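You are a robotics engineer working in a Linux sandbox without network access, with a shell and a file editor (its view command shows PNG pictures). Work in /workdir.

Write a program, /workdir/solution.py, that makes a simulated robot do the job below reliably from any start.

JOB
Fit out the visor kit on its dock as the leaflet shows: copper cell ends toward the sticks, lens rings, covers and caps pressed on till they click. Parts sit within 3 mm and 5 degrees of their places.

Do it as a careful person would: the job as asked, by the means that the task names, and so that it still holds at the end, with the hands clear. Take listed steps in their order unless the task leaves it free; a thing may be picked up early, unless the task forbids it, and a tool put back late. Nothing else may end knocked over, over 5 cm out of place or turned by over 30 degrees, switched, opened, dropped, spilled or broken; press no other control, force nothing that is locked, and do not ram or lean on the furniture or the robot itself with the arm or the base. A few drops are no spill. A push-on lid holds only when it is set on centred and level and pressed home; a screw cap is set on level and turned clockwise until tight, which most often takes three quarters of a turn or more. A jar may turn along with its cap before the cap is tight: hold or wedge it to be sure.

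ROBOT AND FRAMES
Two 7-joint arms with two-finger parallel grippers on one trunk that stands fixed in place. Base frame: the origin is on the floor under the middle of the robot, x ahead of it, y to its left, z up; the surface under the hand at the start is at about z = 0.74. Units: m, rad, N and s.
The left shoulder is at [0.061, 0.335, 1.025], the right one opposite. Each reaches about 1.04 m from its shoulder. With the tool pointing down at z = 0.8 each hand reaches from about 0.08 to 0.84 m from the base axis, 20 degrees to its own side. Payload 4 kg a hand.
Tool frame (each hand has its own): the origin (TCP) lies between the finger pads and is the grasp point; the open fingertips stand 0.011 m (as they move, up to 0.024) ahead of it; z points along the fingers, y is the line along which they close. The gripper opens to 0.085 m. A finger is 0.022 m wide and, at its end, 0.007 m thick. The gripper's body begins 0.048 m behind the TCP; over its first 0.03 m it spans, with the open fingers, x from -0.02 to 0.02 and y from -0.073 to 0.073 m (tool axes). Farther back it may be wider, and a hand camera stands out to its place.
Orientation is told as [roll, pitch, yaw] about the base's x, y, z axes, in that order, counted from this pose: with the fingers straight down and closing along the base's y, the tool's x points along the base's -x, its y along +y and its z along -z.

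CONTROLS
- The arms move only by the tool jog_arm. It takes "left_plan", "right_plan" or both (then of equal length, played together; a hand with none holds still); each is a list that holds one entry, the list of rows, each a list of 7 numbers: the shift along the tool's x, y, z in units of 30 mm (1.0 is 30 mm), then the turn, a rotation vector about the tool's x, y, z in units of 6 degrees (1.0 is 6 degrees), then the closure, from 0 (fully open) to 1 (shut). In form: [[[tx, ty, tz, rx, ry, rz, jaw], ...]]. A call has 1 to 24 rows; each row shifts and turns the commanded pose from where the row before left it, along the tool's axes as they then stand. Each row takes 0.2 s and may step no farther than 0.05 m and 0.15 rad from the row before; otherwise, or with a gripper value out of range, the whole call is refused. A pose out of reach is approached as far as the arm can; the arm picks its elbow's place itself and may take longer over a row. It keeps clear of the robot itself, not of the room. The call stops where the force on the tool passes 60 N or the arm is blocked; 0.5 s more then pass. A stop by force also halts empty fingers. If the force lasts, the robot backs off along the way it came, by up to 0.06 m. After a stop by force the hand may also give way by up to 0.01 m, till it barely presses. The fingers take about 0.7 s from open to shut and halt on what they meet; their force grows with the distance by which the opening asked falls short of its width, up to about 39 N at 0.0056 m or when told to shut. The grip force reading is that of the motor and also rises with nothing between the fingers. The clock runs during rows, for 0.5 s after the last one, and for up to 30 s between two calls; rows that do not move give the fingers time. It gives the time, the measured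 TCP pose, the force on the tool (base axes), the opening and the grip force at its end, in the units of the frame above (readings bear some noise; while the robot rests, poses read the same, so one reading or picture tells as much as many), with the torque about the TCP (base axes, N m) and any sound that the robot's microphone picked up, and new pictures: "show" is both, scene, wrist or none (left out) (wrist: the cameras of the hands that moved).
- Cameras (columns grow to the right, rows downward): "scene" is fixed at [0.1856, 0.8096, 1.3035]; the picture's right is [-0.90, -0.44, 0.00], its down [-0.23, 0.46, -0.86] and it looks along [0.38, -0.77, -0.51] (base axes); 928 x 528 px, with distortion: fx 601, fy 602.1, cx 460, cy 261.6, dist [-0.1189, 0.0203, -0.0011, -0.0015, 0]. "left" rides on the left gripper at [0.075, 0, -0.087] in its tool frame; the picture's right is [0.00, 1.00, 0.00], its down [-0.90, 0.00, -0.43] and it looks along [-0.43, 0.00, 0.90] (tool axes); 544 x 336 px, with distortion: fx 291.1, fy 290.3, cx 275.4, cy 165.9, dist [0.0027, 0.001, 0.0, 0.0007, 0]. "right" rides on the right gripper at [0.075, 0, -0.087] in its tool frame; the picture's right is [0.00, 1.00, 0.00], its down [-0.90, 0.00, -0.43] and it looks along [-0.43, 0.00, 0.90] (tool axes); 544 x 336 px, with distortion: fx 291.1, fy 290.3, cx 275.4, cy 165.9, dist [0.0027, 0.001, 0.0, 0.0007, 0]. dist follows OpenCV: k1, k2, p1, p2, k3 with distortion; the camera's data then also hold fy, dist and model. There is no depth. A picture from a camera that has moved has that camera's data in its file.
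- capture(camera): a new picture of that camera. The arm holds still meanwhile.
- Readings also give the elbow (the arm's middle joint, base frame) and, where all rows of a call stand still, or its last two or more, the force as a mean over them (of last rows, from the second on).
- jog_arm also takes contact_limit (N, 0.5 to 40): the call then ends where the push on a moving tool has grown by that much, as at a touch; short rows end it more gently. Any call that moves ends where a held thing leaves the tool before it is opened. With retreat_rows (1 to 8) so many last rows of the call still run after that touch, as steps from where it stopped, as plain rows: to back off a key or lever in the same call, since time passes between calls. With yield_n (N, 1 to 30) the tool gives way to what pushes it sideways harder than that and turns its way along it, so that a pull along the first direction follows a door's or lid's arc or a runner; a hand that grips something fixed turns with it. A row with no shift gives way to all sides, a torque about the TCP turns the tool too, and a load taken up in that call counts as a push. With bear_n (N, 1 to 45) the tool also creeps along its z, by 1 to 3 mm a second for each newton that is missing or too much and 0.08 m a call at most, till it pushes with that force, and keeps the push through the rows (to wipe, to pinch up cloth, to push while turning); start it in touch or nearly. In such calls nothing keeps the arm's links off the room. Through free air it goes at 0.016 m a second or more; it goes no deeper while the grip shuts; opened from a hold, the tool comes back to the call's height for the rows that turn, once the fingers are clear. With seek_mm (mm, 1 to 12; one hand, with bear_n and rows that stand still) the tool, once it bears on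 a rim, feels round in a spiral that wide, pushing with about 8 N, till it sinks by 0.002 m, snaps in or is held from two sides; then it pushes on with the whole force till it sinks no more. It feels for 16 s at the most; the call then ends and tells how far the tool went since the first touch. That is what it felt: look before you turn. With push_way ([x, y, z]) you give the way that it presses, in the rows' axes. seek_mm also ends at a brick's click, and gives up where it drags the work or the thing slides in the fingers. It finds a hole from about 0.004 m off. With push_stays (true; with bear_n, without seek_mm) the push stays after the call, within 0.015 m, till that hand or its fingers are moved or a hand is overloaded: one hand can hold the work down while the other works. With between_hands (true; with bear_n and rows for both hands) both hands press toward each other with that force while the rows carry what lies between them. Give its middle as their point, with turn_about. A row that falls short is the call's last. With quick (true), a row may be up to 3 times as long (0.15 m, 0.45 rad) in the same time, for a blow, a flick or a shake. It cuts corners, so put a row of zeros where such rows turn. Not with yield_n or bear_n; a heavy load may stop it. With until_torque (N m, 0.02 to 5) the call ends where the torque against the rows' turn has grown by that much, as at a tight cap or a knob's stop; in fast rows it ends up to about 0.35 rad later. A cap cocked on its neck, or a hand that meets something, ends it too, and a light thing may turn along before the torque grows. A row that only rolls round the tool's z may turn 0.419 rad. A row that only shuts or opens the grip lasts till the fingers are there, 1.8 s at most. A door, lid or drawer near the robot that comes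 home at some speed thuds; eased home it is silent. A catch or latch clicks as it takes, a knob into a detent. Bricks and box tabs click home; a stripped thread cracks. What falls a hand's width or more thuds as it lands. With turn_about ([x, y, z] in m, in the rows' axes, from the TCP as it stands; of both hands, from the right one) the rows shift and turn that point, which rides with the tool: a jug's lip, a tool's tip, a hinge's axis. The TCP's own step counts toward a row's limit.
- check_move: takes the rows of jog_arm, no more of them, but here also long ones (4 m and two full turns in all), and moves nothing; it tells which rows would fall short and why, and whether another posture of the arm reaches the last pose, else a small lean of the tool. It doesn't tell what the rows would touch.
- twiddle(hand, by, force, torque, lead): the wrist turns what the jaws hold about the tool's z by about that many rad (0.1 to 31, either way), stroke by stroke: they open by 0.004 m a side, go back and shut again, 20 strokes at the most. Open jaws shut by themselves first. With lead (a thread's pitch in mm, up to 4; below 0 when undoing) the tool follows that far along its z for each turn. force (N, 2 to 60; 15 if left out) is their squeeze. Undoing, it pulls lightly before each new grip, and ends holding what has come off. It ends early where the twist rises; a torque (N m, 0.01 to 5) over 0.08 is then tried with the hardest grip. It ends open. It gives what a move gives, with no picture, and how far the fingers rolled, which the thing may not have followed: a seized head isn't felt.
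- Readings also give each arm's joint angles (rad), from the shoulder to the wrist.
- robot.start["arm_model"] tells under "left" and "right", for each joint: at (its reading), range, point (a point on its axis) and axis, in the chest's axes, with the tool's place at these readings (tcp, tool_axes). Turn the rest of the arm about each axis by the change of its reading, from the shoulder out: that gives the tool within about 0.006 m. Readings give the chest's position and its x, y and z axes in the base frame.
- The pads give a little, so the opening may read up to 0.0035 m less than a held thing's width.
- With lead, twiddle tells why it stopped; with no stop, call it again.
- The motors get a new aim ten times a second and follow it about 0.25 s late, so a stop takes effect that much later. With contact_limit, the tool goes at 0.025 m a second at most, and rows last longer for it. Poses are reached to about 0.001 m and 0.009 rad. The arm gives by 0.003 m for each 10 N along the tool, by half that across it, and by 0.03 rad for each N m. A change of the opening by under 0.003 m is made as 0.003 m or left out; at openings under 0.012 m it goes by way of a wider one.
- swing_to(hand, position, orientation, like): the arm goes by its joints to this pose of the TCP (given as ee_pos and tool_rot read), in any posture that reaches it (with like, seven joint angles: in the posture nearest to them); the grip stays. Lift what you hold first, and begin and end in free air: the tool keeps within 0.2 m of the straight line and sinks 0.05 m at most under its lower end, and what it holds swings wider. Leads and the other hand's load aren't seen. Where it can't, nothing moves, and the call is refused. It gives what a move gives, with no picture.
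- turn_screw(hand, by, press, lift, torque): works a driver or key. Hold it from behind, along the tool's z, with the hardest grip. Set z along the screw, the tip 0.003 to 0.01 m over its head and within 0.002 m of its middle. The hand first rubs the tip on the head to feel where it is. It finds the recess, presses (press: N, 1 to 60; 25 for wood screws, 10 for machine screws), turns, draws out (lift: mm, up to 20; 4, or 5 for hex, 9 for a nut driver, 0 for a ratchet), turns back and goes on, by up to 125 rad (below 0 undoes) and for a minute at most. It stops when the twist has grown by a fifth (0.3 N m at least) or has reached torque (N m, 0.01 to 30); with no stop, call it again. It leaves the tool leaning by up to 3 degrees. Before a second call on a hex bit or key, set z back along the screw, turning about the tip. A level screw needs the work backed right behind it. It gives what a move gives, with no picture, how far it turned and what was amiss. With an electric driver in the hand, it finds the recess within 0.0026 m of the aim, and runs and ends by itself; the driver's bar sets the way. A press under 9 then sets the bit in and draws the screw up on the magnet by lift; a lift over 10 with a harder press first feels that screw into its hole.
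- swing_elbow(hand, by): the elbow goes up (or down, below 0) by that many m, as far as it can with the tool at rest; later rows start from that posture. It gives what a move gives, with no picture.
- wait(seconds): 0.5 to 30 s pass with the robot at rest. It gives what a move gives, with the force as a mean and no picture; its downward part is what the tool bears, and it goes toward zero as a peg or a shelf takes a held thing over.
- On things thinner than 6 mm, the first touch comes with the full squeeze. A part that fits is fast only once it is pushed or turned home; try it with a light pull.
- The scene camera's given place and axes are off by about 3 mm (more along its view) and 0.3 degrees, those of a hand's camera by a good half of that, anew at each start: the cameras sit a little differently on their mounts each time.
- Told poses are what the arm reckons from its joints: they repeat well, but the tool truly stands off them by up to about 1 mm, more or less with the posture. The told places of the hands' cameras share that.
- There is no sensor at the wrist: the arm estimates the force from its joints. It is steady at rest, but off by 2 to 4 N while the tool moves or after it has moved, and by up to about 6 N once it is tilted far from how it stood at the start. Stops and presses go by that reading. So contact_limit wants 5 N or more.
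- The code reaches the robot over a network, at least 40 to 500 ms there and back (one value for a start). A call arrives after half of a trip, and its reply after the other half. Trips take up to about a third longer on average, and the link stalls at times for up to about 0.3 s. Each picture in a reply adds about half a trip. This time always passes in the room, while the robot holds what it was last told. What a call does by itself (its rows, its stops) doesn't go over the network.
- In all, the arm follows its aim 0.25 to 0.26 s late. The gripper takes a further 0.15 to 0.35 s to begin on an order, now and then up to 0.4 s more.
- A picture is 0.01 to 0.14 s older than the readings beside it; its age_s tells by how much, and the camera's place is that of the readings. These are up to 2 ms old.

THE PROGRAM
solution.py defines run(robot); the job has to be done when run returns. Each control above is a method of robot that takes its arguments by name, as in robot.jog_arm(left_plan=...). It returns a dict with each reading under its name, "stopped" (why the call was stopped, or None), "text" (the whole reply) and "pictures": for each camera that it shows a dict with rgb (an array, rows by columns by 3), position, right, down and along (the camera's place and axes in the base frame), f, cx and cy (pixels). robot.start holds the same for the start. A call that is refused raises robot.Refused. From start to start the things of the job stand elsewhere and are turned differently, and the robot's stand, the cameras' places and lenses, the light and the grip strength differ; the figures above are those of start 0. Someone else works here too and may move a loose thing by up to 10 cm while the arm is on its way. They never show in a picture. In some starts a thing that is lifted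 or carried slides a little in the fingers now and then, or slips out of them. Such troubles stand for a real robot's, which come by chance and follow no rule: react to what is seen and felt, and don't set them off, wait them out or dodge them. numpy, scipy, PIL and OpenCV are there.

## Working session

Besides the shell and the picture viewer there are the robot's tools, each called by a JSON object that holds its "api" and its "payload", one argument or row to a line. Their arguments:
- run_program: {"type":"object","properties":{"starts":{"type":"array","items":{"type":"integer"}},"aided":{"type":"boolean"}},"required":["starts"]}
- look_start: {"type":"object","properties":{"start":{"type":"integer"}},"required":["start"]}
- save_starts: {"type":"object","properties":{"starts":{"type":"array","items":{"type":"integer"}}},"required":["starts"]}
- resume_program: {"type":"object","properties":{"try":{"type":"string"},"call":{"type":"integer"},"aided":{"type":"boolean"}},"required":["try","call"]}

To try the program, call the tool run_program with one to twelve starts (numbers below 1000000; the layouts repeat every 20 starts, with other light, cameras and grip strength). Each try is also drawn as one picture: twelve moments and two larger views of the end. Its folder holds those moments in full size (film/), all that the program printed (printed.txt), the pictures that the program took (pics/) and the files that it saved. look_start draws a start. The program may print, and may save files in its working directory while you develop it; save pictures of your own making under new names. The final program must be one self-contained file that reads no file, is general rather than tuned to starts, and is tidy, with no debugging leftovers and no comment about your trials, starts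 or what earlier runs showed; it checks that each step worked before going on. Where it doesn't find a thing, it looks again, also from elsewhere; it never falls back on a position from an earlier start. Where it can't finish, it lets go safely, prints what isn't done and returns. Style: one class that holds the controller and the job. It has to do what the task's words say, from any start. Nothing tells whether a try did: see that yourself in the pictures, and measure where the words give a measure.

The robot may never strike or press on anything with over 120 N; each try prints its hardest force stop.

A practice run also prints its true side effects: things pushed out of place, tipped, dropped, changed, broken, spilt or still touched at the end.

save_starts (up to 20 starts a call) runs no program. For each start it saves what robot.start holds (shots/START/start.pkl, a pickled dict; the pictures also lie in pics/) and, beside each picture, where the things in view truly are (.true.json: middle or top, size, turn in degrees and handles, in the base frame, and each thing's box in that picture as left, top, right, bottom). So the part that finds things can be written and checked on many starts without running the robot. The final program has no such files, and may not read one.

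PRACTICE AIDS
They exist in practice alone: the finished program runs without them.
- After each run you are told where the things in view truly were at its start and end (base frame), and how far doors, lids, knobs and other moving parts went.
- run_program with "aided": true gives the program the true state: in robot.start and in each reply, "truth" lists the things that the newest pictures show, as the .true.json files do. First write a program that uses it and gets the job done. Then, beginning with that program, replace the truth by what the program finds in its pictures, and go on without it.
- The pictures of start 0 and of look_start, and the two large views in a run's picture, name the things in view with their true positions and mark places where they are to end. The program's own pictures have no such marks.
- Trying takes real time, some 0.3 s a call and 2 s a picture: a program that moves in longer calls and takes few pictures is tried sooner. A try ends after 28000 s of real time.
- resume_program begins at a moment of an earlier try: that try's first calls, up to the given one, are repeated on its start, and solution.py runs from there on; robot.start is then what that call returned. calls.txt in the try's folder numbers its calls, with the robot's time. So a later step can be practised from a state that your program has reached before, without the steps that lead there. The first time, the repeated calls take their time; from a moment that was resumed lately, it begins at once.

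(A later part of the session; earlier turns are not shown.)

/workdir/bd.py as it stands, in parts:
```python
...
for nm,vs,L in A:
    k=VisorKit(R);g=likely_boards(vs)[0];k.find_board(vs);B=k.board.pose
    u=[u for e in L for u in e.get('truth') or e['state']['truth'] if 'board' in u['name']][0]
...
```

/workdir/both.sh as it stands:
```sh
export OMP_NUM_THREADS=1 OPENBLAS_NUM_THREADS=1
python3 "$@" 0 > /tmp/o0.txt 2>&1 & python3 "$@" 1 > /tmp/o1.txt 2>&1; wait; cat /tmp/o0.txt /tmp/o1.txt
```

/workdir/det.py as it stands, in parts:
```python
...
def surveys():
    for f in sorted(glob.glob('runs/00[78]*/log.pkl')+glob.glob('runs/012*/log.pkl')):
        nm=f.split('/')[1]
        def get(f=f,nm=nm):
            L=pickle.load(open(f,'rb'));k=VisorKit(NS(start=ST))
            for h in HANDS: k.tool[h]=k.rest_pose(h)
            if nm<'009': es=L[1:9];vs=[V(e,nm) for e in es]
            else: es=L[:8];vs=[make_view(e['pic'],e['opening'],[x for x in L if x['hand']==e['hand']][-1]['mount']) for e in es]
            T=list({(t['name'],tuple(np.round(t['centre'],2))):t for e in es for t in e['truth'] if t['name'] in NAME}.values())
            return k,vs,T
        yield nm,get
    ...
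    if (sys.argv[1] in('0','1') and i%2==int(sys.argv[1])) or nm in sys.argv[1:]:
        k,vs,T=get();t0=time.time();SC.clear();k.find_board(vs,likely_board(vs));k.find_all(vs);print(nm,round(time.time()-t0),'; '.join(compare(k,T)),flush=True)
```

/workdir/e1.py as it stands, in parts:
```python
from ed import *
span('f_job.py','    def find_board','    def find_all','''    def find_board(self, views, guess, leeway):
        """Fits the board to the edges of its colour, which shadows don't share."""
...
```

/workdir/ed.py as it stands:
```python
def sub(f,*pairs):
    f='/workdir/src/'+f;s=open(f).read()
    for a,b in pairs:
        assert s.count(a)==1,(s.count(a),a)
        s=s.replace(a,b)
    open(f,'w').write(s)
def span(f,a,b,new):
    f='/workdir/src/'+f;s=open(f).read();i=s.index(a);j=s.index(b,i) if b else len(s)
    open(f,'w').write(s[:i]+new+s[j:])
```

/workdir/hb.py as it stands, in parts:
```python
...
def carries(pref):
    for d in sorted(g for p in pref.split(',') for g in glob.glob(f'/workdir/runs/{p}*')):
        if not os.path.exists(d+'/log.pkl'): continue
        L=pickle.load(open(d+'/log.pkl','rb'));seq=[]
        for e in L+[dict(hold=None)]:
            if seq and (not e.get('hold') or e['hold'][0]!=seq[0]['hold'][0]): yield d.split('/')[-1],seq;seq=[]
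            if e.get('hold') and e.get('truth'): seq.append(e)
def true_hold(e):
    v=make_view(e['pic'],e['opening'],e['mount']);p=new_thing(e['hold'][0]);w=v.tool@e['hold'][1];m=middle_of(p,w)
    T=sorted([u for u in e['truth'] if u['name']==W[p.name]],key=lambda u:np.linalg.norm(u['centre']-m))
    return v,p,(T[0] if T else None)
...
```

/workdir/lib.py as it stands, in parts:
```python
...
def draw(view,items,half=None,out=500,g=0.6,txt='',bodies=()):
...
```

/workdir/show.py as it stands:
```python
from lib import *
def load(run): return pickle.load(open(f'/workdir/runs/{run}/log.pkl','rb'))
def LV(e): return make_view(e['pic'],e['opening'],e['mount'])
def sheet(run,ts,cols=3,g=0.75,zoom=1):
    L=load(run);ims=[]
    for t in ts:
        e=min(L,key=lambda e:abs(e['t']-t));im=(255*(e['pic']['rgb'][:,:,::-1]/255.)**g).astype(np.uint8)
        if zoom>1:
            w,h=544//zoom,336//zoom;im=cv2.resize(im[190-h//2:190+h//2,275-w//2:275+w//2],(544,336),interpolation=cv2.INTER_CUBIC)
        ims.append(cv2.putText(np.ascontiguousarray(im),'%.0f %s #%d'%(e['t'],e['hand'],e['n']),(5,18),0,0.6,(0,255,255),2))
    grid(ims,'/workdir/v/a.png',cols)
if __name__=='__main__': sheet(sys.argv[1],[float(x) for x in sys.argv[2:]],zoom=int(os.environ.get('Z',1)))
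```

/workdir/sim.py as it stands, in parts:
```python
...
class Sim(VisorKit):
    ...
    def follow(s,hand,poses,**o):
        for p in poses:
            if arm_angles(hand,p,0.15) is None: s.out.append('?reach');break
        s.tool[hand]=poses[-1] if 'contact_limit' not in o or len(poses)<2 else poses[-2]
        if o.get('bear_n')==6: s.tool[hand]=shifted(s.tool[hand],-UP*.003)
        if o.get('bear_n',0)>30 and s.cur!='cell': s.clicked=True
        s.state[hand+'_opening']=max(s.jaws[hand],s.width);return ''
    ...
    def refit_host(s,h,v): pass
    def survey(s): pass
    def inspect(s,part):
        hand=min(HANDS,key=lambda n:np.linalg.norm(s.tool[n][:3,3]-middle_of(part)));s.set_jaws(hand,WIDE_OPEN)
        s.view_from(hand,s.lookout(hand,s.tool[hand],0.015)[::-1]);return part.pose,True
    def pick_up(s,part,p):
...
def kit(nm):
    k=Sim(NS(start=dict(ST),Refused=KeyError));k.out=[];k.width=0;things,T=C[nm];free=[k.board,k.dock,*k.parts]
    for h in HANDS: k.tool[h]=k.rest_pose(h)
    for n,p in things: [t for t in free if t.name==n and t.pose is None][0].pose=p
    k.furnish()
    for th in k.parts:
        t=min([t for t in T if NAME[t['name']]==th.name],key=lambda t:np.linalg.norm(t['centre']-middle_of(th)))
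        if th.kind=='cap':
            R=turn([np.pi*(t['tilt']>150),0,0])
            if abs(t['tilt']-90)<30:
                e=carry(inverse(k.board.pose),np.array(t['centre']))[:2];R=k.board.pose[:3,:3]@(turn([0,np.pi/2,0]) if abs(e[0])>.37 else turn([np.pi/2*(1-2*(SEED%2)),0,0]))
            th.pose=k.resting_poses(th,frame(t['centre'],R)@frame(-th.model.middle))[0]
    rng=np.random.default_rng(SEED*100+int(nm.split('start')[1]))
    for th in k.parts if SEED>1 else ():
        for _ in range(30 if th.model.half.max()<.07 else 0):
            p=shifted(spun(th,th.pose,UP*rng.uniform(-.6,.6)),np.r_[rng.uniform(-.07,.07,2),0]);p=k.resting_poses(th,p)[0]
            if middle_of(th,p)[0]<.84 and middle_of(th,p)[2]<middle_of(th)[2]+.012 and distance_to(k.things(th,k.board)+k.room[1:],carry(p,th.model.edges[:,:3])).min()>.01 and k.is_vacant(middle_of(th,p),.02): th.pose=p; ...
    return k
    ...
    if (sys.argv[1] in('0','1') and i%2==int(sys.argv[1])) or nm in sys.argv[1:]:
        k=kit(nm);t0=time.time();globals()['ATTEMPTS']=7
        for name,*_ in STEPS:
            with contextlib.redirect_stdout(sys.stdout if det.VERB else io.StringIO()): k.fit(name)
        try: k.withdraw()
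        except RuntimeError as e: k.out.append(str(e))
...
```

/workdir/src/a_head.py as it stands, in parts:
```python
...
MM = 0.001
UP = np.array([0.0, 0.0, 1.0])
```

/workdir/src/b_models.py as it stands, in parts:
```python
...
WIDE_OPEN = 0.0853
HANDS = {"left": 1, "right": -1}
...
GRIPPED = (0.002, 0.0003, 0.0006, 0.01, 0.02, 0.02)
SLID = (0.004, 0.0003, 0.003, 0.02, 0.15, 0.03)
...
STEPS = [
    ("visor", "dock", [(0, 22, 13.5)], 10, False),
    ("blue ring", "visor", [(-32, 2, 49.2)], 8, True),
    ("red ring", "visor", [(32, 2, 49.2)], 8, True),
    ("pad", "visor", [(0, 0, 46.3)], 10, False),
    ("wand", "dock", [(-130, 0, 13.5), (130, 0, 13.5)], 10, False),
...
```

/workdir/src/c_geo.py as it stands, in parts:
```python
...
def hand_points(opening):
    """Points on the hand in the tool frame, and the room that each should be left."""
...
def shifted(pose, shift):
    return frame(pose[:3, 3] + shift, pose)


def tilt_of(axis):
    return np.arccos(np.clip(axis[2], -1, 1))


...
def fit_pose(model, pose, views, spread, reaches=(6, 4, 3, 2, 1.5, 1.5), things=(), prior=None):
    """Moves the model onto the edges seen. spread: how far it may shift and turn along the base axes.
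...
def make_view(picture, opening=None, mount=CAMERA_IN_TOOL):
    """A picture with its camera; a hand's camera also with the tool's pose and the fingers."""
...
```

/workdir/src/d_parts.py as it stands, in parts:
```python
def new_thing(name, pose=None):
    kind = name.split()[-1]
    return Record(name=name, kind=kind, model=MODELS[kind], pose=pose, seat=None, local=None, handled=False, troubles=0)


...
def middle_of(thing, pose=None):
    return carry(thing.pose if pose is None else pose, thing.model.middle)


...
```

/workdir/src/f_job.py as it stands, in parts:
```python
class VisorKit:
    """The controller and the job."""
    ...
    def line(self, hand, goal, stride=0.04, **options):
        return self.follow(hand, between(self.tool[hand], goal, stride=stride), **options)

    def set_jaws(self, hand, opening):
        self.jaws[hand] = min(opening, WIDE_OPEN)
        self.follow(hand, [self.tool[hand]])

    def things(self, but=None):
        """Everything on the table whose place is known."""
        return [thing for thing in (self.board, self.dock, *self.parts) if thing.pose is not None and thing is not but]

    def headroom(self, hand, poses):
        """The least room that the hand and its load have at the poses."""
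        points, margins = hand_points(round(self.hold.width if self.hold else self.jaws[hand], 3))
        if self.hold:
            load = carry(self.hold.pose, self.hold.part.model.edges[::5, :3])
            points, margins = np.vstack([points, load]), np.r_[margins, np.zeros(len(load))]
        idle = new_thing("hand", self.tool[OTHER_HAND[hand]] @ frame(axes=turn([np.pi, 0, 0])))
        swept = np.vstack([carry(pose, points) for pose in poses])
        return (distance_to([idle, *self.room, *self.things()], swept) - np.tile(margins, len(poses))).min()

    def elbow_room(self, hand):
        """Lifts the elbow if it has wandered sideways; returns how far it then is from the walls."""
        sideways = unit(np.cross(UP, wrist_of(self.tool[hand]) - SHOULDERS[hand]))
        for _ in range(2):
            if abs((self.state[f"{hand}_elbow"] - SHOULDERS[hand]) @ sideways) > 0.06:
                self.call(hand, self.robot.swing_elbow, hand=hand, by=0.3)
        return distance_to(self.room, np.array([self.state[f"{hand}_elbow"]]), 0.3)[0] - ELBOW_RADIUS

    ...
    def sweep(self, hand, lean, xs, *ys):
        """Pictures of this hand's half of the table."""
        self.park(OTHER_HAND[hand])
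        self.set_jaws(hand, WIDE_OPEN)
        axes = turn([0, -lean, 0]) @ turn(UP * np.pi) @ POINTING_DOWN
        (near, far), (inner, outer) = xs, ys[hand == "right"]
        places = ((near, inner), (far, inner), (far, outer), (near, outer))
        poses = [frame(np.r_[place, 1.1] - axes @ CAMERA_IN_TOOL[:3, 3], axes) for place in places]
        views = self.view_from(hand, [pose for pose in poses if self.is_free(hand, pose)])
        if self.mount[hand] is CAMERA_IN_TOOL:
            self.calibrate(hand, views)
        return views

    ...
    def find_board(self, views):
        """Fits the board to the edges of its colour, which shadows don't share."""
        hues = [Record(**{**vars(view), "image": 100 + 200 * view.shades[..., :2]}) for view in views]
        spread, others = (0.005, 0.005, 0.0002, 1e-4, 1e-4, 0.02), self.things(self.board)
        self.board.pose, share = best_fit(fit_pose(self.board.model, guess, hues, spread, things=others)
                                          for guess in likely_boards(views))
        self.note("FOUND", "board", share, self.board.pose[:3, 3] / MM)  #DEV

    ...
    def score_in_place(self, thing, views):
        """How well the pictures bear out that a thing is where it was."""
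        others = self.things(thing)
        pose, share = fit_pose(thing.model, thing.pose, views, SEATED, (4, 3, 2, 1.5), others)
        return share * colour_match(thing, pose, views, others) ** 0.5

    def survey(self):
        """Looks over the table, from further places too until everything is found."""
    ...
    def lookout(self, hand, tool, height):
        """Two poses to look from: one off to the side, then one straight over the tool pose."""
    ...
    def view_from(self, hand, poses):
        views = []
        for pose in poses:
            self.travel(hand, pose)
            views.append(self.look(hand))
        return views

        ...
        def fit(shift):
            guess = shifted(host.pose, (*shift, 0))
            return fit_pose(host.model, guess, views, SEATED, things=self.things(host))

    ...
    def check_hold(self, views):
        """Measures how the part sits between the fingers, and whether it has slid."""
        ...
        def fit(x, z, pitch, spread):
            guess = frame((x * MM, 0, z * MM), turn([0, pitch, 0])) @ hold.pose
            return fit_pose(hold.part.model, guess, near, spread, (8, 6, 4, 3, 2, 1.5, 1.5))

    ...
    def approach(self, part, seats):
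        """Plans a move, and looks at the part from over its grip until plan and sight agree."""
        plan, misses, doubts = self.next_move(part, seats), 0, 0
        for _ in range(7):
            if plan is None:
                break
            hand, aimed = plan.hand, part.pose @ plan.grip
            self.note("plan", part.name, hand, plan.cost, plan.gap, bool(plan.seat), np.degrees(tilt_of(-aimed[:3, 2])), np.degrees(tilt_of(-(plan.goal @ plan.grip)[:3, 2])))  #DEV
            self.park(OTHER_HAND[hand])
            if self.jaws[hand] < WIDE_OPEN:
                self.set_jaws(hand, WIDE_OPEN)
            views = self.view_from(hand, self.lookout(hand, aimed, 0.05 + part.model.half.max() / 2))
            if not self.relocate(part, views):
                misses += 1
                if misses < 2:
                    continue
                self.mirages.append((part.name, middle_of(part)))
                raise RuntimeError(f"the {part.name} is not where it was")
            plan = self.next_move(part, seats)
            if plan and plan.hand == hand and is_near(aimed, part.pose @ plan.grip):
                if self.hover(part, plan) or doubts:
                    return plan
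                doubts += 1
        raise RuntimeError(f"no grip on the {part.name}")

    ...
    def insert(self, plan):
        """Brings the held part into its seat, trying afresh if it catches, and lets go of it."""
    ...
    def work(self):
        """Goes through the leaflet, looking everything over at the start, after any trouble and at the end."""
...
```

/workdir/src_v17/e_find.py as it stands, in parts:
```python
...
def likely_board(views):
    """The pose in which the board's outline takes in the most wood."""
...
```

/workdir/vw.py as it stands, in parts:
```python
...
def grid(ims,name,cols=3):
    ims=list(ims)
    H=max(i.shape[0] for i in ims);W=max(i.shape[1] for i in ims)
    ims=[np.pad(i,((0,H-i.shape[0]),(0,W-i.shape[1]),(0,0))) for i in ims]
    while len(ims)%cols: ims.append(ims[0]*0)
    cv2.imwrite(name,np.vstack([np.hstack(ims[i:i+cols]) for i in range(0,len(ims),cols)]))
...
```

```bash
cd /workdir && cat > /tmp/p4.py <<'EOF'
import sys;sys.path.insert(0,'/workdir')
from ed import *
F='f_job.py'
sub(F,
('''    def headroom(self, hand, poses):
        """The least room that the hand and its load have at the poses."""
        points, margins = hand_points(round(self.hold.width if self.hold else self.jaws[hand], 3))
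''','''    def headroom(self, hand, poses, opening=None):
        """The least room that the hand and its load have at the poses."""
        points, margins = hand_points(round(self.hold.width if self.hold else opening or self.jaws[hand], 3))
'''),
('''    def elbow_room(self''','''    def open_wide(self, hand):
        """Opens the empty hand fully, higher up if there is no room for that where it is."""
        if self.jaws[hand] < WIDE_OPEN:
            poses = [shifted(self.tool[hand], UP * lift) for lift in np.arange(0, 0.1, 0.015)]
            pose = next((pose for pose in poses if self.headroom(hand, [pose], WIDE_OPEN) > 0.012), poses[-1])
            if pose is not poses[0]:
                self.line(hand, pose)
            self.set_jaws(hand, WIDE_OPEN)

    def elbow_room(self'''),
('''        self.set_jaws(hand, WIDE_OPEN)
        axes =''','''        self.open_wide(hand)
        axes ='''),
('''            if self.jaws[hand] < WIDE_OPEN:
                self.set_jaws(hand, WIDE_OPEN)
            views =''','''            self.open_wide(hand)
            views ='''),
('''        self.set_jaws(hand, WIDE_OPEN)
        views = self.view_from(hand, self.lookout(hand, self.tool[hand], 0.015)[::-1])''','''        self.open_wide(hand)
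        views = self.view_from(hand, self.lookout(hand, self.tool[hand], 0.015)[::-1])'''))
EOF
python3 /tmp/p4.py; python3 build.py debug
python3 - <<'EOF'
s=open('/workdir/sim.py').read()
s=s.replace("    def survey(s): pass\n","    def survey(s): pass\n    def elbow_room(s,h): return 1\n    def score_in_place(s,t,v): return 1\n").replace("hand=min(HANDS,key=lambda n:np.linalg.norm(s.tool[n][:3,3]-middle_of(part)));s.set_jaws(hand,WIDE_OPEN)","hand=min(HANDS,key=lambda n:np.linalg.norm(s.tool[n][:3,3]-middle_of(part)));s.open_wide(hand)")
s=s.replace("""        for name,*_ in STEPS:
            with contextlib.redirect_stdout(sys.stdout if det.VERB else io.StringIO()): k.fit(name)
""","""        with contextlib.redirect_stdout(sys.stdout if det.VERB else io.StringIO()): k.work()
""").replace("globals()['ATTEMPTS']=7","VisorKit.work.__globals__['ATTEMPTS']=9").replace("k.things(th,k.board)","k.things(th)[1:]")
s=s.replace("s.tool[hand]=shifted(s.tool[hand],-UP*.003)","s.tool[hand]=shifted(s.tool[hand],-UP*.003)")
open('/workdir/sim.py','w').write(s)
s=open('/workdir/det.py').read().replace("k.find_board(vs,likely_board(vs))","k.find_board(vs)").replace("glob.glob('runs/012*/log.pkl')","glob.glob('runs/01[27]*/log.pkl')")
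open('/workdir/det.py','w').write(s)
EOF
cat cache.py | head -20; time bash both.sh det.py
```

```text
1628 lines
# survey results for the offline planner, false-match statistics, and cap/pack attitude at close range
from det import *
out={};half=int(sys.argv[1])
for i,(nm,get) in enumerate(surveys()):
    if i%2!=half: continue
    k,vs,T=get();SC.clear();k.find_board(vs,likely_board(vs)[1]);k.find_all(vs);k.find_board(vs,k.board.pose);SC['board']=SC['board'][1:]
    line=compare(k,T)
    false={}
    for name in('cell','cover','cap','blue ring','red ring','pack'):
        th=new_thing(name);th.handled=i%4>1;k.mirages=[(name,middle_of(p)) for p in k.parts if p.name==name]*9;false[name]=round(k.search(th,vs)[0],2)
    print(nm,'; '.join(line),'| false','H'*th.handled,{a:float(b) for a,b in false.items() if b>.2},flush=True)
    out[nm]=[(t.name,t.pose) for t in k.things()],T
pickle.dump(out,open(f'cache{half}.pkl','wb'))
007_start16 19 
008_start0 18 
008_start10 20 cap 0.58 d[ 0  0 -2] yaw0 tilt 180/90
008_start15 18 
008_start19 20 
008_start3 23 
008_start6 19 
012_start12 22 
012_start14 27 
012_start17 18 
012_start7 17 
017_start23 22 
017_start28 18 pack 0.68 d[-1  0  0] yaw-67 tilt 90/90
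017_start32 19 
017_start36 19 cell 0.74 d[ 3 -1  0] yaw-0 tilt 0/0; cap 0.91 d[ 1 -1  0] yaw0 tilt 0/180
007_start5 43 pack 0.68 d[0 0 0] yaw-89 tilt 90/90
008_start1 20 
008_start12 22 
008_start18 29 cap 0.76 d[ 0 -1 -2] yaw0 tilt 0/90
008_start2 25 cap 0.75 d[0 1 0] yaw0 tilt 180/0
008_start4 25 
008_start8 17 pack 0.94 d[-1  1  0] yaw45 tilt 90/90
012_start13 22 
012_start15 17 
012_start2 25 
012_start9 18 
017_start25 18 pack 0.71 d[ 0 -1  0] yaw-90 tilt 90/90
017_start30 22 visor 0.53 d[2 3 0] yaw-0 tilt 0/0; pack 0.72 d[2 3 0] yaw-1 tilt 3/0; cap 0.60 d[ 2  1 -2] yaw0 tilt 0/90
017_start34 21 
017_start38 22 
real	5m47.374s
user	10m41.806s
sys	0m2.568s
```

```bash
cd /workdir && cat > hb2.py <<'EOF'
from hb import *
import det,collections
half=int(sys.argv[1]);S=collections.defaultdict(list)
for i,(run,seq) in enumerate(carries('012,017')):
    if i%2!=half or len(seq)<3 or seq[2]['t']-seq[0]['t']>8: continue
    seq=seq[:3];k=VisorKit(det.NS(start=det.ST));hand=seq[0]['hand'];k.mount[hand]=seq[0]['mount'];p=new_thing(seq[0]['hold'][0])
    k.hold=Record(hand=hand,part=p,pose=seq[0]['hold'][1].copy());R=[true_hold(e) for e in seq];vs=[r[0] for r in R];N=[]
    if any(r[2] is None for r in R): continue
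    k.note=lambda *a:N.append(a)
    def err():
        d=np.mean([(u['centre']-middle_of(p,v.tool@k.hold.pose))@v.tool[:3,:3]/MM for v,_,u in R],0)
        return np.r_[d,0 if p.kind=='cell' else np.mean([np.degrees(tilt_of((v.tool@k.hold.pose)[:3,2]))-u['tilt'] for v,_,u in R[:2]])]
    e0=err()
    try: k.check_hold(vs[:2]);k.check_hold(vs)
    except RuntimeError as x: print(run,round(seq[0]['t']),x);continue
    e1=err();S[p.kind].append(np.r_[e0,e1,N[-1][3]])
    if np.linalg.norm(e1[:3])>2.3 or abs(e1[3])>3 or any(n[4]=='SLID' for n in N): print(run[1:3]+run[9:],round(seq[0]['t']),p.kind,e0.round(0),'->',e1.round(0),*['%.2f %s %.2f'%(n[3],n[4],n[7]) for n in N],sep=' ')
pickle.dump(dict(S),open(f'/tmp/h{half}.pkl','wb'))
EOF
bash both.sh hb2.py; python3 - <<'EOF'
import pickle,numpy as np
A=[pickle.load(open(f'/tmp/h{i}.pkl','rb')) for i in (0,1)]
for k in A[0]|A[1]:
    v=np.array(A[0].get(k,[])+A[1].get(k,[]));print(k,len(v),np.sqrt((v[:,:4]**2).mean(0)).round(1),np.sqrt((v[:,4:8]**2).mean(0)).round(1),np.percentile(v[:,8],[0,10,50]).round(2))
EOF
```

```text
1212 581 cap [-0. -1. -1. -0.] -> [ 0. -0. -3.  4.] 0.46 SLID 1.00 0.82 SLID 0.97
1215 513 cap [-0. -1. -1.  0.] -> [-2. -1.  2. 13.] 0.64 SLID 1.00 0.95 or 0.96
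1217 240 pad [-0.  0.  7. -1.] -> [-0.  0.  1.  1.] 0.51 SLID 0.62 0.63 or 0.64
122 457 cover [ 2.  0.  0. -8.] -> [ 2.  0. -2.  1.] 0.47 SLID 0.68 0.67 SLID 0.77
122 550 cap [-1.  1. -1.  0.] -> [-0.  1. -3.  8.] 0.73 SLID 0.87 0.86 or 0.87
129 525 cover [ 1.  1. -2. -4.] -> [ 0.  1. -2. -4.] 0.69 or 0.75 0.70 or 0.70
129 622 cap [ 1. -1. -1.  0.] -> [ 2. -1. -2.  6.] 0.77 SLID 1.00 0.92 or 0.92
1723 761 cap [ 2. -0. -0.  0.] -> [ 2. -0. -1.  2.] 0.71 SLID 0.82 0.84 or 0.82
1723 880 cap [ -3.   1.   2. -43.] -> [ 3.  0. -4.  4.] 0.17 SLID 0.79 0.60 SLID 0.88
1725 534 cap [ -0.  -0. -11.  -6.] -> [ 2. -0. -3.  5.] 0.20 SLID 0.90 0.50 SLID 0.82
1728 641 cap [ 1.  0.  0. -0.] -> [ 2.  1. -3. -2.] 0.38 SLID 0.95 0.91 or 0.81
1730 598 cap [-1.  1. -1. -1.] -> [ 0.  1. -2.  5.] 0.62 SLID 0.82 0.90 or 0.90
1732 364 cell [-3. -1. -0.  0.] -> [-2. -1.  1.  0.] 0.93 or 0.95 0.93 or 0.96
1732 1041 cap [ 0. -1. -0. -0.] -> [-1. -1.  1. 12.] 0.70 SLID 0.97 0.73 SLID 0.97
1736 777 cap [-2. -1. -0.  0.] -> [ 0. -1. -2.  5.] 0.70 SLID 0.98 0.93 or 0.88
1738 330 cell [-0. -1. -2.  0.] -> [-1. -1.  1.  0.] 0.85 SLID 0.95 0.93 or 0.93
1738 591 cap [-1. -0.  0.  0.] -> [ 1. -0. -1.  5.] 0.82 SLID 0.95 0.90 or 0.92
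1212 417 cell [-2. -1. -0.  0.] -> [-2. -1.  1.  0.] 0.83 or 0.89 0.80 or 0.89
1212 626 cap [ 1.  1. -1. -1.] -> [ 1.  1. -2.  1.] 0.80 SLID 0.92 0.89 or 0.82
1213 251 wand [ 0. -0. -1. -1.] -> [ 2. -1. -3.  0.] 0.63 SLID 0.78 0.76 or 0.76
1213 518 cap [ 0.  0. -1. -1.] -> [ 2.  0. -3.  4.] 0.00 SLID 1.00 0.95 or 0.96
1214 438 cover [ 1.  0. -2. -5.] -> [ 1.  0. -1. -3.] 0.74 or 0.78 0.78 or 0.79
1214 551 cap [ 0.  0. -0.  0.] -> [ 4.  0. -4.  7.] 0.33 SLID 0.91 0.78 or 0.67
1215 557 cap [ 0. -0. -1. -0.] -> [ 1. -0. -2.  3.] 0.80 SLID 0.98 0.93 or 0.97
122 586 cap [-0. -1. -1. -0.] -> [-1. -1. -0. 14.] 0.53 SLID 0.94 0.87 or 0.82
127 604 cap [-0. -0. -1. -0.] -> [ 0. -0. -1.  8.] 0.55 SLID 0.99 0.66 SLID 0.88
129 248 pad [ 1.  1.  7. -8.] -> [-4.  1. 14. -8.] 0.44 SLID 0.63 0.61 or 0.63
1728 556 cap [ 0. -0. -1. -0.] -> [ 1. -0. -2.  7.] 0.39 SLID 0.97 0.89 or 0.82
1730 805 cap [ 1.  0. -1.  0.] -> [ 2.  0. -1.  4.] 0.80 SLID 0.93 0.88 or 0.86
1732 429 cell [ 1.  0. -5.  0.] -> [-1.  0.  1.  0.] 0.69 SLID 0.89 0.87 or 0.87
1732 991 cap [-1.  1. -1. -0.] -> [ 1.  1. -3.  3.] 0.82 SLID 1.00 0.97 or 0.95
1736 735 cap [-0. -0. -0. -0.] -> [-1.  0.  1. 15.] 0.67 SLID 1.00 0.83 or 0.84
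1738 223 pad [ 1.  1.  6. -0.] -> [ 0.  1. -0.  1.] 0.47 SLID 0.60 0.55 or 0.60
1738 639 cap [-1.  0. -1. -1.] -> [-3.  0.  3. 18.] 0.39 SLID 0.98 0.98 or 0.98
visor 16 [1.2 0.7 0.8 0.2] [0.7 0.6 1.  0.3] [0.54 0.63 0.7 ]
ring 32 [1.  0.5 0.9 0.5] [0.7 0.6 0.7 0.4] [0.7  0.73 0.8 ]
wand 32 [1.  0.6 0.7 0.4] [0.8 0.5 0.7 0.7] [0.68 0.7  0.79]
cell 31 [1.1 0.7 1.3 0. ] [1.  0.7 0.7 0. ] [0.65 0.79 0.86]
cover 32 [1.2 0.6 1.2 2.1] [0.8 0.6 0.9 1.2] [0.6  0.66 0.71]
cap 30 [1.  0.6 2.3 7.9] [1.6 0.6 2.  7.1] [0.5  0.65 0.86]
pack 16 [0.9 0.6 1.1 0.3] [0.7 0.6 0.6 0.4] [0.83 0.84 0.88]
pad 16 [0.7 0.6 3.1 1.9] [1.  0.7 3.5 2. ] [0.46 0.58 0.7 ]
```

```bash
cd /workdir && cat > hb3.py <<'EOF'
from hb import *
import det
want=[a.split(':') for a in sys.argv[1:]];ims=[]
for run,seq in carries('012,017'):
    if [run[1:3]+run[9:],str(round(seq[0]['t']))] not in want: continue
    p=new_thing(seq[0]['hold'][0]);P=seq[0]['hold'][1];near=[]
    for e in seq[:2]:
        v=make_view(e['pic'],e['opening'],e['mount']);v.pose,v.tool=e['mount'],np.eye(4);near.append(v)
    a,sa=fit_pose(p.model,P,near,GRIPPED,(8,6,4,3,2,1.5,1.5));b,sb=fit_pose(p.model,P,near,SLID,(8,6,4,3,2,1.5,1.5))
    ims+=[draw(near[1],[(p.model,q)],out=380,txt='%s %.2f'%(run[9:],s),half=38 if p.kind=='cap' else None,g=.5) for q,s in ((P,0),(a,sa))]
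grid(ims,'/workdir/v/a.png',4)
EOF
python3 hb3.py 1213:518 1214:551 1738:639 1728:556
```

```text
(no output)
```

View /workdir/v/a.png

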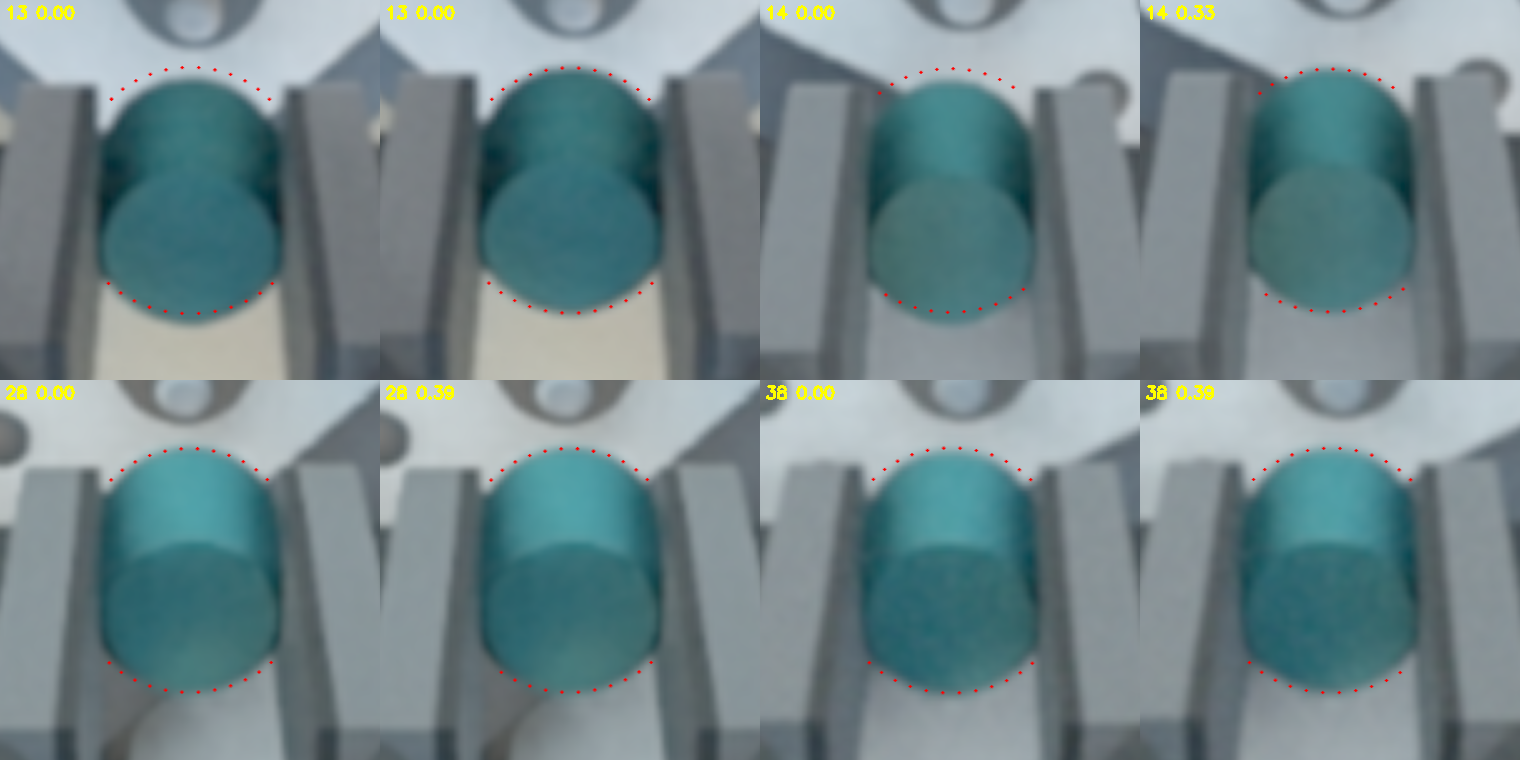

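```bash
cd /workdir && ls && wc -l src/*.py && cat src/a_head.py src/b_models.py
```

```text
ba.py
bd.py
both.sh
build.py
cache.py
cache0.pkl
cache1.pkl
cam.py
close.py
collect.py
colours.pkl
cr.py
cr2.py
det.py
dims.py
dk.py
dv.py
e1.py
e2.py
ed.py
hb.py
hb2.py
hb3.py
kin.py
lib.py
mounts.pkl
ms.py
offline.py
pics
poses.pkl
resume.py
runs
shots
show.py
sim.py
solution.py
src
src_v17
st.py
start0
t.py
tab.py
tr.py
v
vw.py
x1.py
x2.py
x3.py
   17 src/a_head.py
  125 src/b_models.py
  326 src/c_geo.py
   98 src/d_parts.py
  200 src/e_find.py
  832 src/f_job.py
   17 src/r_state.py
   27 src/z_aided.py
   30 src/z_debug.py
 1672 total
"""Fits out the visor kit on its dock.

Every part has a small solid model. The models are found in the hand cameras' pictures, fitted
to the edges seen there, and used to plan grips that touch nothing else.
"""
from collections import Counter
from functools import lru_cache
from itertools import product
from types import SimpleNamespace as Record

import cv2
import numpy as np
from scipy.spatial import ConvexHull
from scipy.spatial.transform import Rotation

MM = 0.001
UP = np.array([0.0, 0.0, 1.0])
TABLE_TOP = 0.74
WIDE_OPEN = 0.0853
HANDS = {"left": 1, "right": -1}
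OTHER_HAND = {"left": "right", "right": "left"}
SHOULDERS = {hand: np.array([0.06, 0.33 * side, 1.025]) for hand, side in HANDS.items()}
WRIST_TO_TOOL = 0.3095
ELBOW_RADIUS = 0.065
POINTING_DOWN = np.diag([-1.0, 1.0, -1.0])

# A model is a list of upright prisms, in mm from the middle of the thing's foot: (role, colour,
# x, y, half width, half length, corner radius, bottom, top, chamfer below, chamfer above).
SOLID, POCKET, MARK, PAINT = 1, -1, 0, 2
BAYS = ((0, 22, 89.3, 47.1), (0, -53, 36, 11), (-130, 0, 21.2, 66.2), (130, 0, 21.2, 66.2))
PRISMS = {
    "board": [(SOLID, "wood", 0, 0, 370, 150, 0, 0, 9, 0, 0),
              *[(SOLID, "wood", x + side, y, half, 3, 0, 9, top, 0, 0) for x in (-325, 325) for y in (-1.6, -37.6)
                for side, half, top in ((0, 11, 13.9), (-9.25, 1.75, 20.5), (9.25, 1.75, 20.5))]],
    "dock": [(SOLID, "dark", 0, 0, 164.8, 78, 0, 0, 23, 1.3, 0),
             *[(POCKET, "dark", *bay, 0, 13, 23, 0, 0) for bay in BAYS],
             *[(MARK, "gold", x + d, y, 1.9, 1.9, 1.9, 13.8, 13.8, 0, 0) for x, y, _, _ in BAYS for d in (-6, 6)]],
    "visor": [(SOLID, "white", 0, 0, 88.1, 46.1, 22.5, 0, 54.3, 7, 0),
              (POCKET, "grey", 0, 0, 84.3, 42.4, 18.6, 45, 54.3, 0, 0),
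              *[(SOLID, "dark", x, 2, 23.8, 23.8, 23.8, 46.4, 47, 0, 0) for x in (-32, 32)],
              *[(SOLID, "dark", x, 2, 20, 20, 20, 47, 56, 0, 0) for x in (-32, 32)],
              (PAINT, "orange", 0, -27, 7, 7, 7, 45, 45, 0, 0)],
    "pad": [(SOLID, "dark", 0, 0, 88, 46, 22.6, 8, 25.5, 0, 3.6),
            (SOLID, "dark", 0, 0, 83.3, 41.8, 17.2, 0, 8, 0, 0),
            (POCKET, "dark", 0, 0, 73.1, 31.2, 7.2, 0, 25.5, 0, 2.5),
            (MARK, "orange", 0, -38.4, 15, 7.4, 0, 25.2, 25.2, 0, 0)],
    "wand": [(SOLID, "white", 0, 0, 19.85, 64.8, 8.1, 0, 20.1, 3.8, 0.3),
             (SOLID, "dark", 0, -28, 10.6, 28.8, 4, 21, 25.6, 0, 2),
             (POCKET, "dark", 0, -28, 8.7, 26.7, 0, 7.5, 25.6, 0, 0),
             (MARK, "dark", 0, 42, 8.8, 8.8, 8.8, 20.9, 20.9, 0, 0),
             *[(MARK, "dark", x, 18, 3.8, 3.8, 3.8, 20.9, 20.9, 0, 0) for x in (-8, 8)],
             (SOLID, "steel", 0, 42, 2.9, 2.9, 2.9, 22, 30.5, 0, 0)],
    "cell": [(SOLID, "green", 0, 0, 6.8, 6.8, 6.8, 0, 32.7, 0, 0),
             (SOLID, "orange", 0, 0, 6.9, 6.9, 6.9, 32.7, 48.6, 0, 0)],
    "cover": [(SOLID, "grey", 0, 0, 13.9, 32, 5.2, 0, 11.9, 0, 1.2),
              (MARK, "grey", 0, 0, 12.8, 30.9, 4.1, 11.8, 11.8, 0, 0),
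              (MARK, "grey", 0, 0, 13.9, 32, 5.2, 10.7, 10.7, 0, 0),
              (POCKET, "grey", 0, 0, 11.4, 29.5, 2.7, 0, 9.5, 0, 0)],
    "cap": [(SOLID, "teal", 0, 0, 9.45, 9.45, 9.45, 0, 13.6, 0.7, 1.9),
            (POCKET, "teal", 0, 0, 3.2, 3.2, 3.2, 0, 10, 0, 0)],
    "ring": [(SOLID, "tint", 0, 0, 24.4, 24.4, 24.4, 0, 13.5, 0, 0.9),
             (POCKET, "glass", 0, 0, 17.3, 17.3, 17.3, 0, 13.5, 0, 0),
             (POCKET, "glass", 0, 0, 20.4, 20.4, 20.4, 0, 10.5, 0, 0)],
    "pack": [(SOLID, "yellow", 0, 0, 34.9, 10, 4.2, 0, 48.5, 3, 1.5),
             *[(MARK, "dot", x, 0, 1.3, 1.3, 1.3, 48.7, 48.7, 0, 0) for x in (-12, -4, 4, 12)]],
    "jaws": [(SOLID, "dark", 0, 18.6, 10.9, 30, 5.1, *z, 0.01, 0.01) for z in ((42.62, 49.27), (-49.27, -42.62))],
    "slab": [(SOLID, "grey", 0, 0, 2000, 2000, 0, -500, 0, 0, 0)],
    "leaflet": [(SOLID, "grey", 0, 40, 265, 40, 0, 0, 310, 0, 0)],
    "hand": [(SOLID, "dark", 20, 0, 90, 75, 40, -20, 450, 0, 0)],
}
ROUND = ("cell", "cap", "ring")

# How a colour shows, as the logarithms of red over green, blue over green and brightness over
# the picture's white: (middle, leeway).
COLOURS = {
    "blue": ((-0.58, 0.57, -0.5), (0.3, 0.25, 0.9)), "red": ((0.75, 0, -0.6), (0.4, 0.25, 0.9)),
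    "teal": ((-1.05, 0.07, -0.5), (0.45, 0.22, 0.9)), "green": ((-0.68, -0.28, -0.6), (0.32, 0.2, 0.9)),
    "orange": ((0.32, -0.72, -0.4), (0.22, 0.4, 0.9)), "yellow": ((0.06, -0.83, -0.2), (0.18, 0.33, 0.9)),
    "wood": ((0.03, -0.17, -0.2), (0.16, 0.13, 0.6)), "white": ((-0.11, 0.06, 0.15), (0.2, 0.17, 0.45)),
    "grey": ((-0.18, 0.12, -0.5), (0.2, 0.17, 0.42)), "dark": ((-0.18, 0.15, -1.25), (0.28, 0.22, 0.6)),
}

# How far a fit may shift (m) and turn (rad) a thing along the base's axes.
LOOSE = (0.005, 0.005, 0.005, 0.1, 0.1, 0.1)
LEVEL = (0.005, 0.005, 0.0003, 0.003, 0.003, 0.15)
SEATED = (0.002, 0.002, 0.001, 0.01, 0.01, 0.02)

# The same along the tool's axes, for a part that sits as it was gripped and for one that has slid.
GRIPPED = (0.002, 0.0003, 0.0006, 0.01, 0.02, 0.02)
SLID = (0.004, 0.0003, 0.003, 0.02, 0.15, 0.03)

# How things may lie, as turns in degrees: the ways to expect, and those left by a fall.
FLAT, OVER, ON_SIDE, ON_END = (0, 0, 0), (180, 0, 0), (-90, 0, 0), (0, 90, 0)
USUAL = {"cell": [ON_SIDE], "cap": [FLAT, ON_SIDE, OVER], "pack": [FLAT, ON_SIDE, ON_END]}
FALLEN = {"cell": [FLAT, OVER], "ring": [OVER, ON_SIDE], "cover": [OVER, ON_END], "pad": [OVER],
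          "wand": [ON_END, (0, -90, 0), OVER]}

# By how many degrees a part may be tipped and set down; it falls the rest of a quarter turn.
TIPPING = {"cap": (90, 75, 62), "cell": (90, 70, 50)}

# Dark spots that tell a part's ends apart: their places in mm, and which way their face looks.
SPOTS = {"cap": ([(0, 0, 0)], -1), "pack": ([(x, 0, 48.5) for x in (-12, -4, 4, 12)], 1)}

# The least score of a match that counts as a find, and the least that needs no further search.
FOUND, SURE = 0.3, 0.55

# How many moves and retries one step of the leaflet may take.
ATTEMPTS = 16

# Rounds of pictures over the table: (lean of the tool, the camera's x, its y for the left hand and the right).
SWEEPS = [(0.4, (0.52, 0.72), (0.1, 0.36), (-0.09, -0.31)),
          (0.3, (0.44, 0.64), (0.2, 0.46), (0.0, -0.24)),
          (0.55, (0.58, 0.76), (0.0, 0.28), (-0.17, -0.34))]

# Where a part is gripped as it normally lies, in mm: (x, y, height of the fingertips,
# direction of closing in degrees, width, how much that grip is disliked).
GRIPS = {
    "visor": [(x, 2, 48.3, 0, 40, 0) for x in (-32, 32)],
    "pad": [(0, -38.5, 12, 90, 15, 0), (0, 38.5, 12, 90, 15, 0), (80.5, 0, 11, 0, 15, 0.6), (-80.5, 0, 11, 0, 15, 0.6)],
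    "wand": [(0, y, 12, 0, 40, abs(y) / 100) for y in (-10, -25, -38, -50)] + [(0, -14, 21, 0, 21, 4)],
    "cell": [(0, y, 4.2, 0, 14, abs(y) / 25) for y in (0, -7, 7, -14, 14)] + [(0, 0, 2, 90, 49, 1.5)],
    "cover": [(0, y, 2.5, 0, 28, abs(y) / 25) for y in (0, -7, 7, -14, 14)] + [(0, 0, 2.5, 90, 64, 1)],
    "cap": [(side * np.sin(np.radians(angle)), -side * np.cos(np.radians(angle)), 3, angle, 19, abs(side) / 4)
            for angle in range(0, 180, 15) for side in (0, -4, 4)],
    "ring": [(0, 0, 3, angle, 49, 0) for angle in range(0, 180, 15)],
    "pack": [(x, 0, z, 90, 20, abs(x) / 30 + (z - 30) / 20) for x in (0, -12, 12) for z in (30, 37)]
            + [(0, 0, 28, 0, 70, 0.4)],
}

# The leaflet's steps: (part, the kind of thing that takes it, the seats on that in mm,
# how deep it goes in, whether it clicks).
STEPS = [
    ("visor", "dock", [(0, 22, 13.5)], 10, False),
    ("blue ring", "visor", [(-32, 2, 49.2)], 8, True),
    ("red ring", "visor", [(32, 2, 49.2)], 8, True),
    ("pad", "visor", [(0, 0, 46.3)], 10, False),
    ("wand", "dock", [(-130, 0, 13.5), (130, 0, 13.5)], 10, False),
    ("cell", "wand", [(0, -28, 19.4)], 12, False),
    ("cover", "wand", [(0, -28, 20.2)], 6, True),
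    ("cap", "wand", [(0, 42, 23.4)], 7, True),
    ("pack", "dock", [(0, -53, 13.5)], 10, False),
]
```

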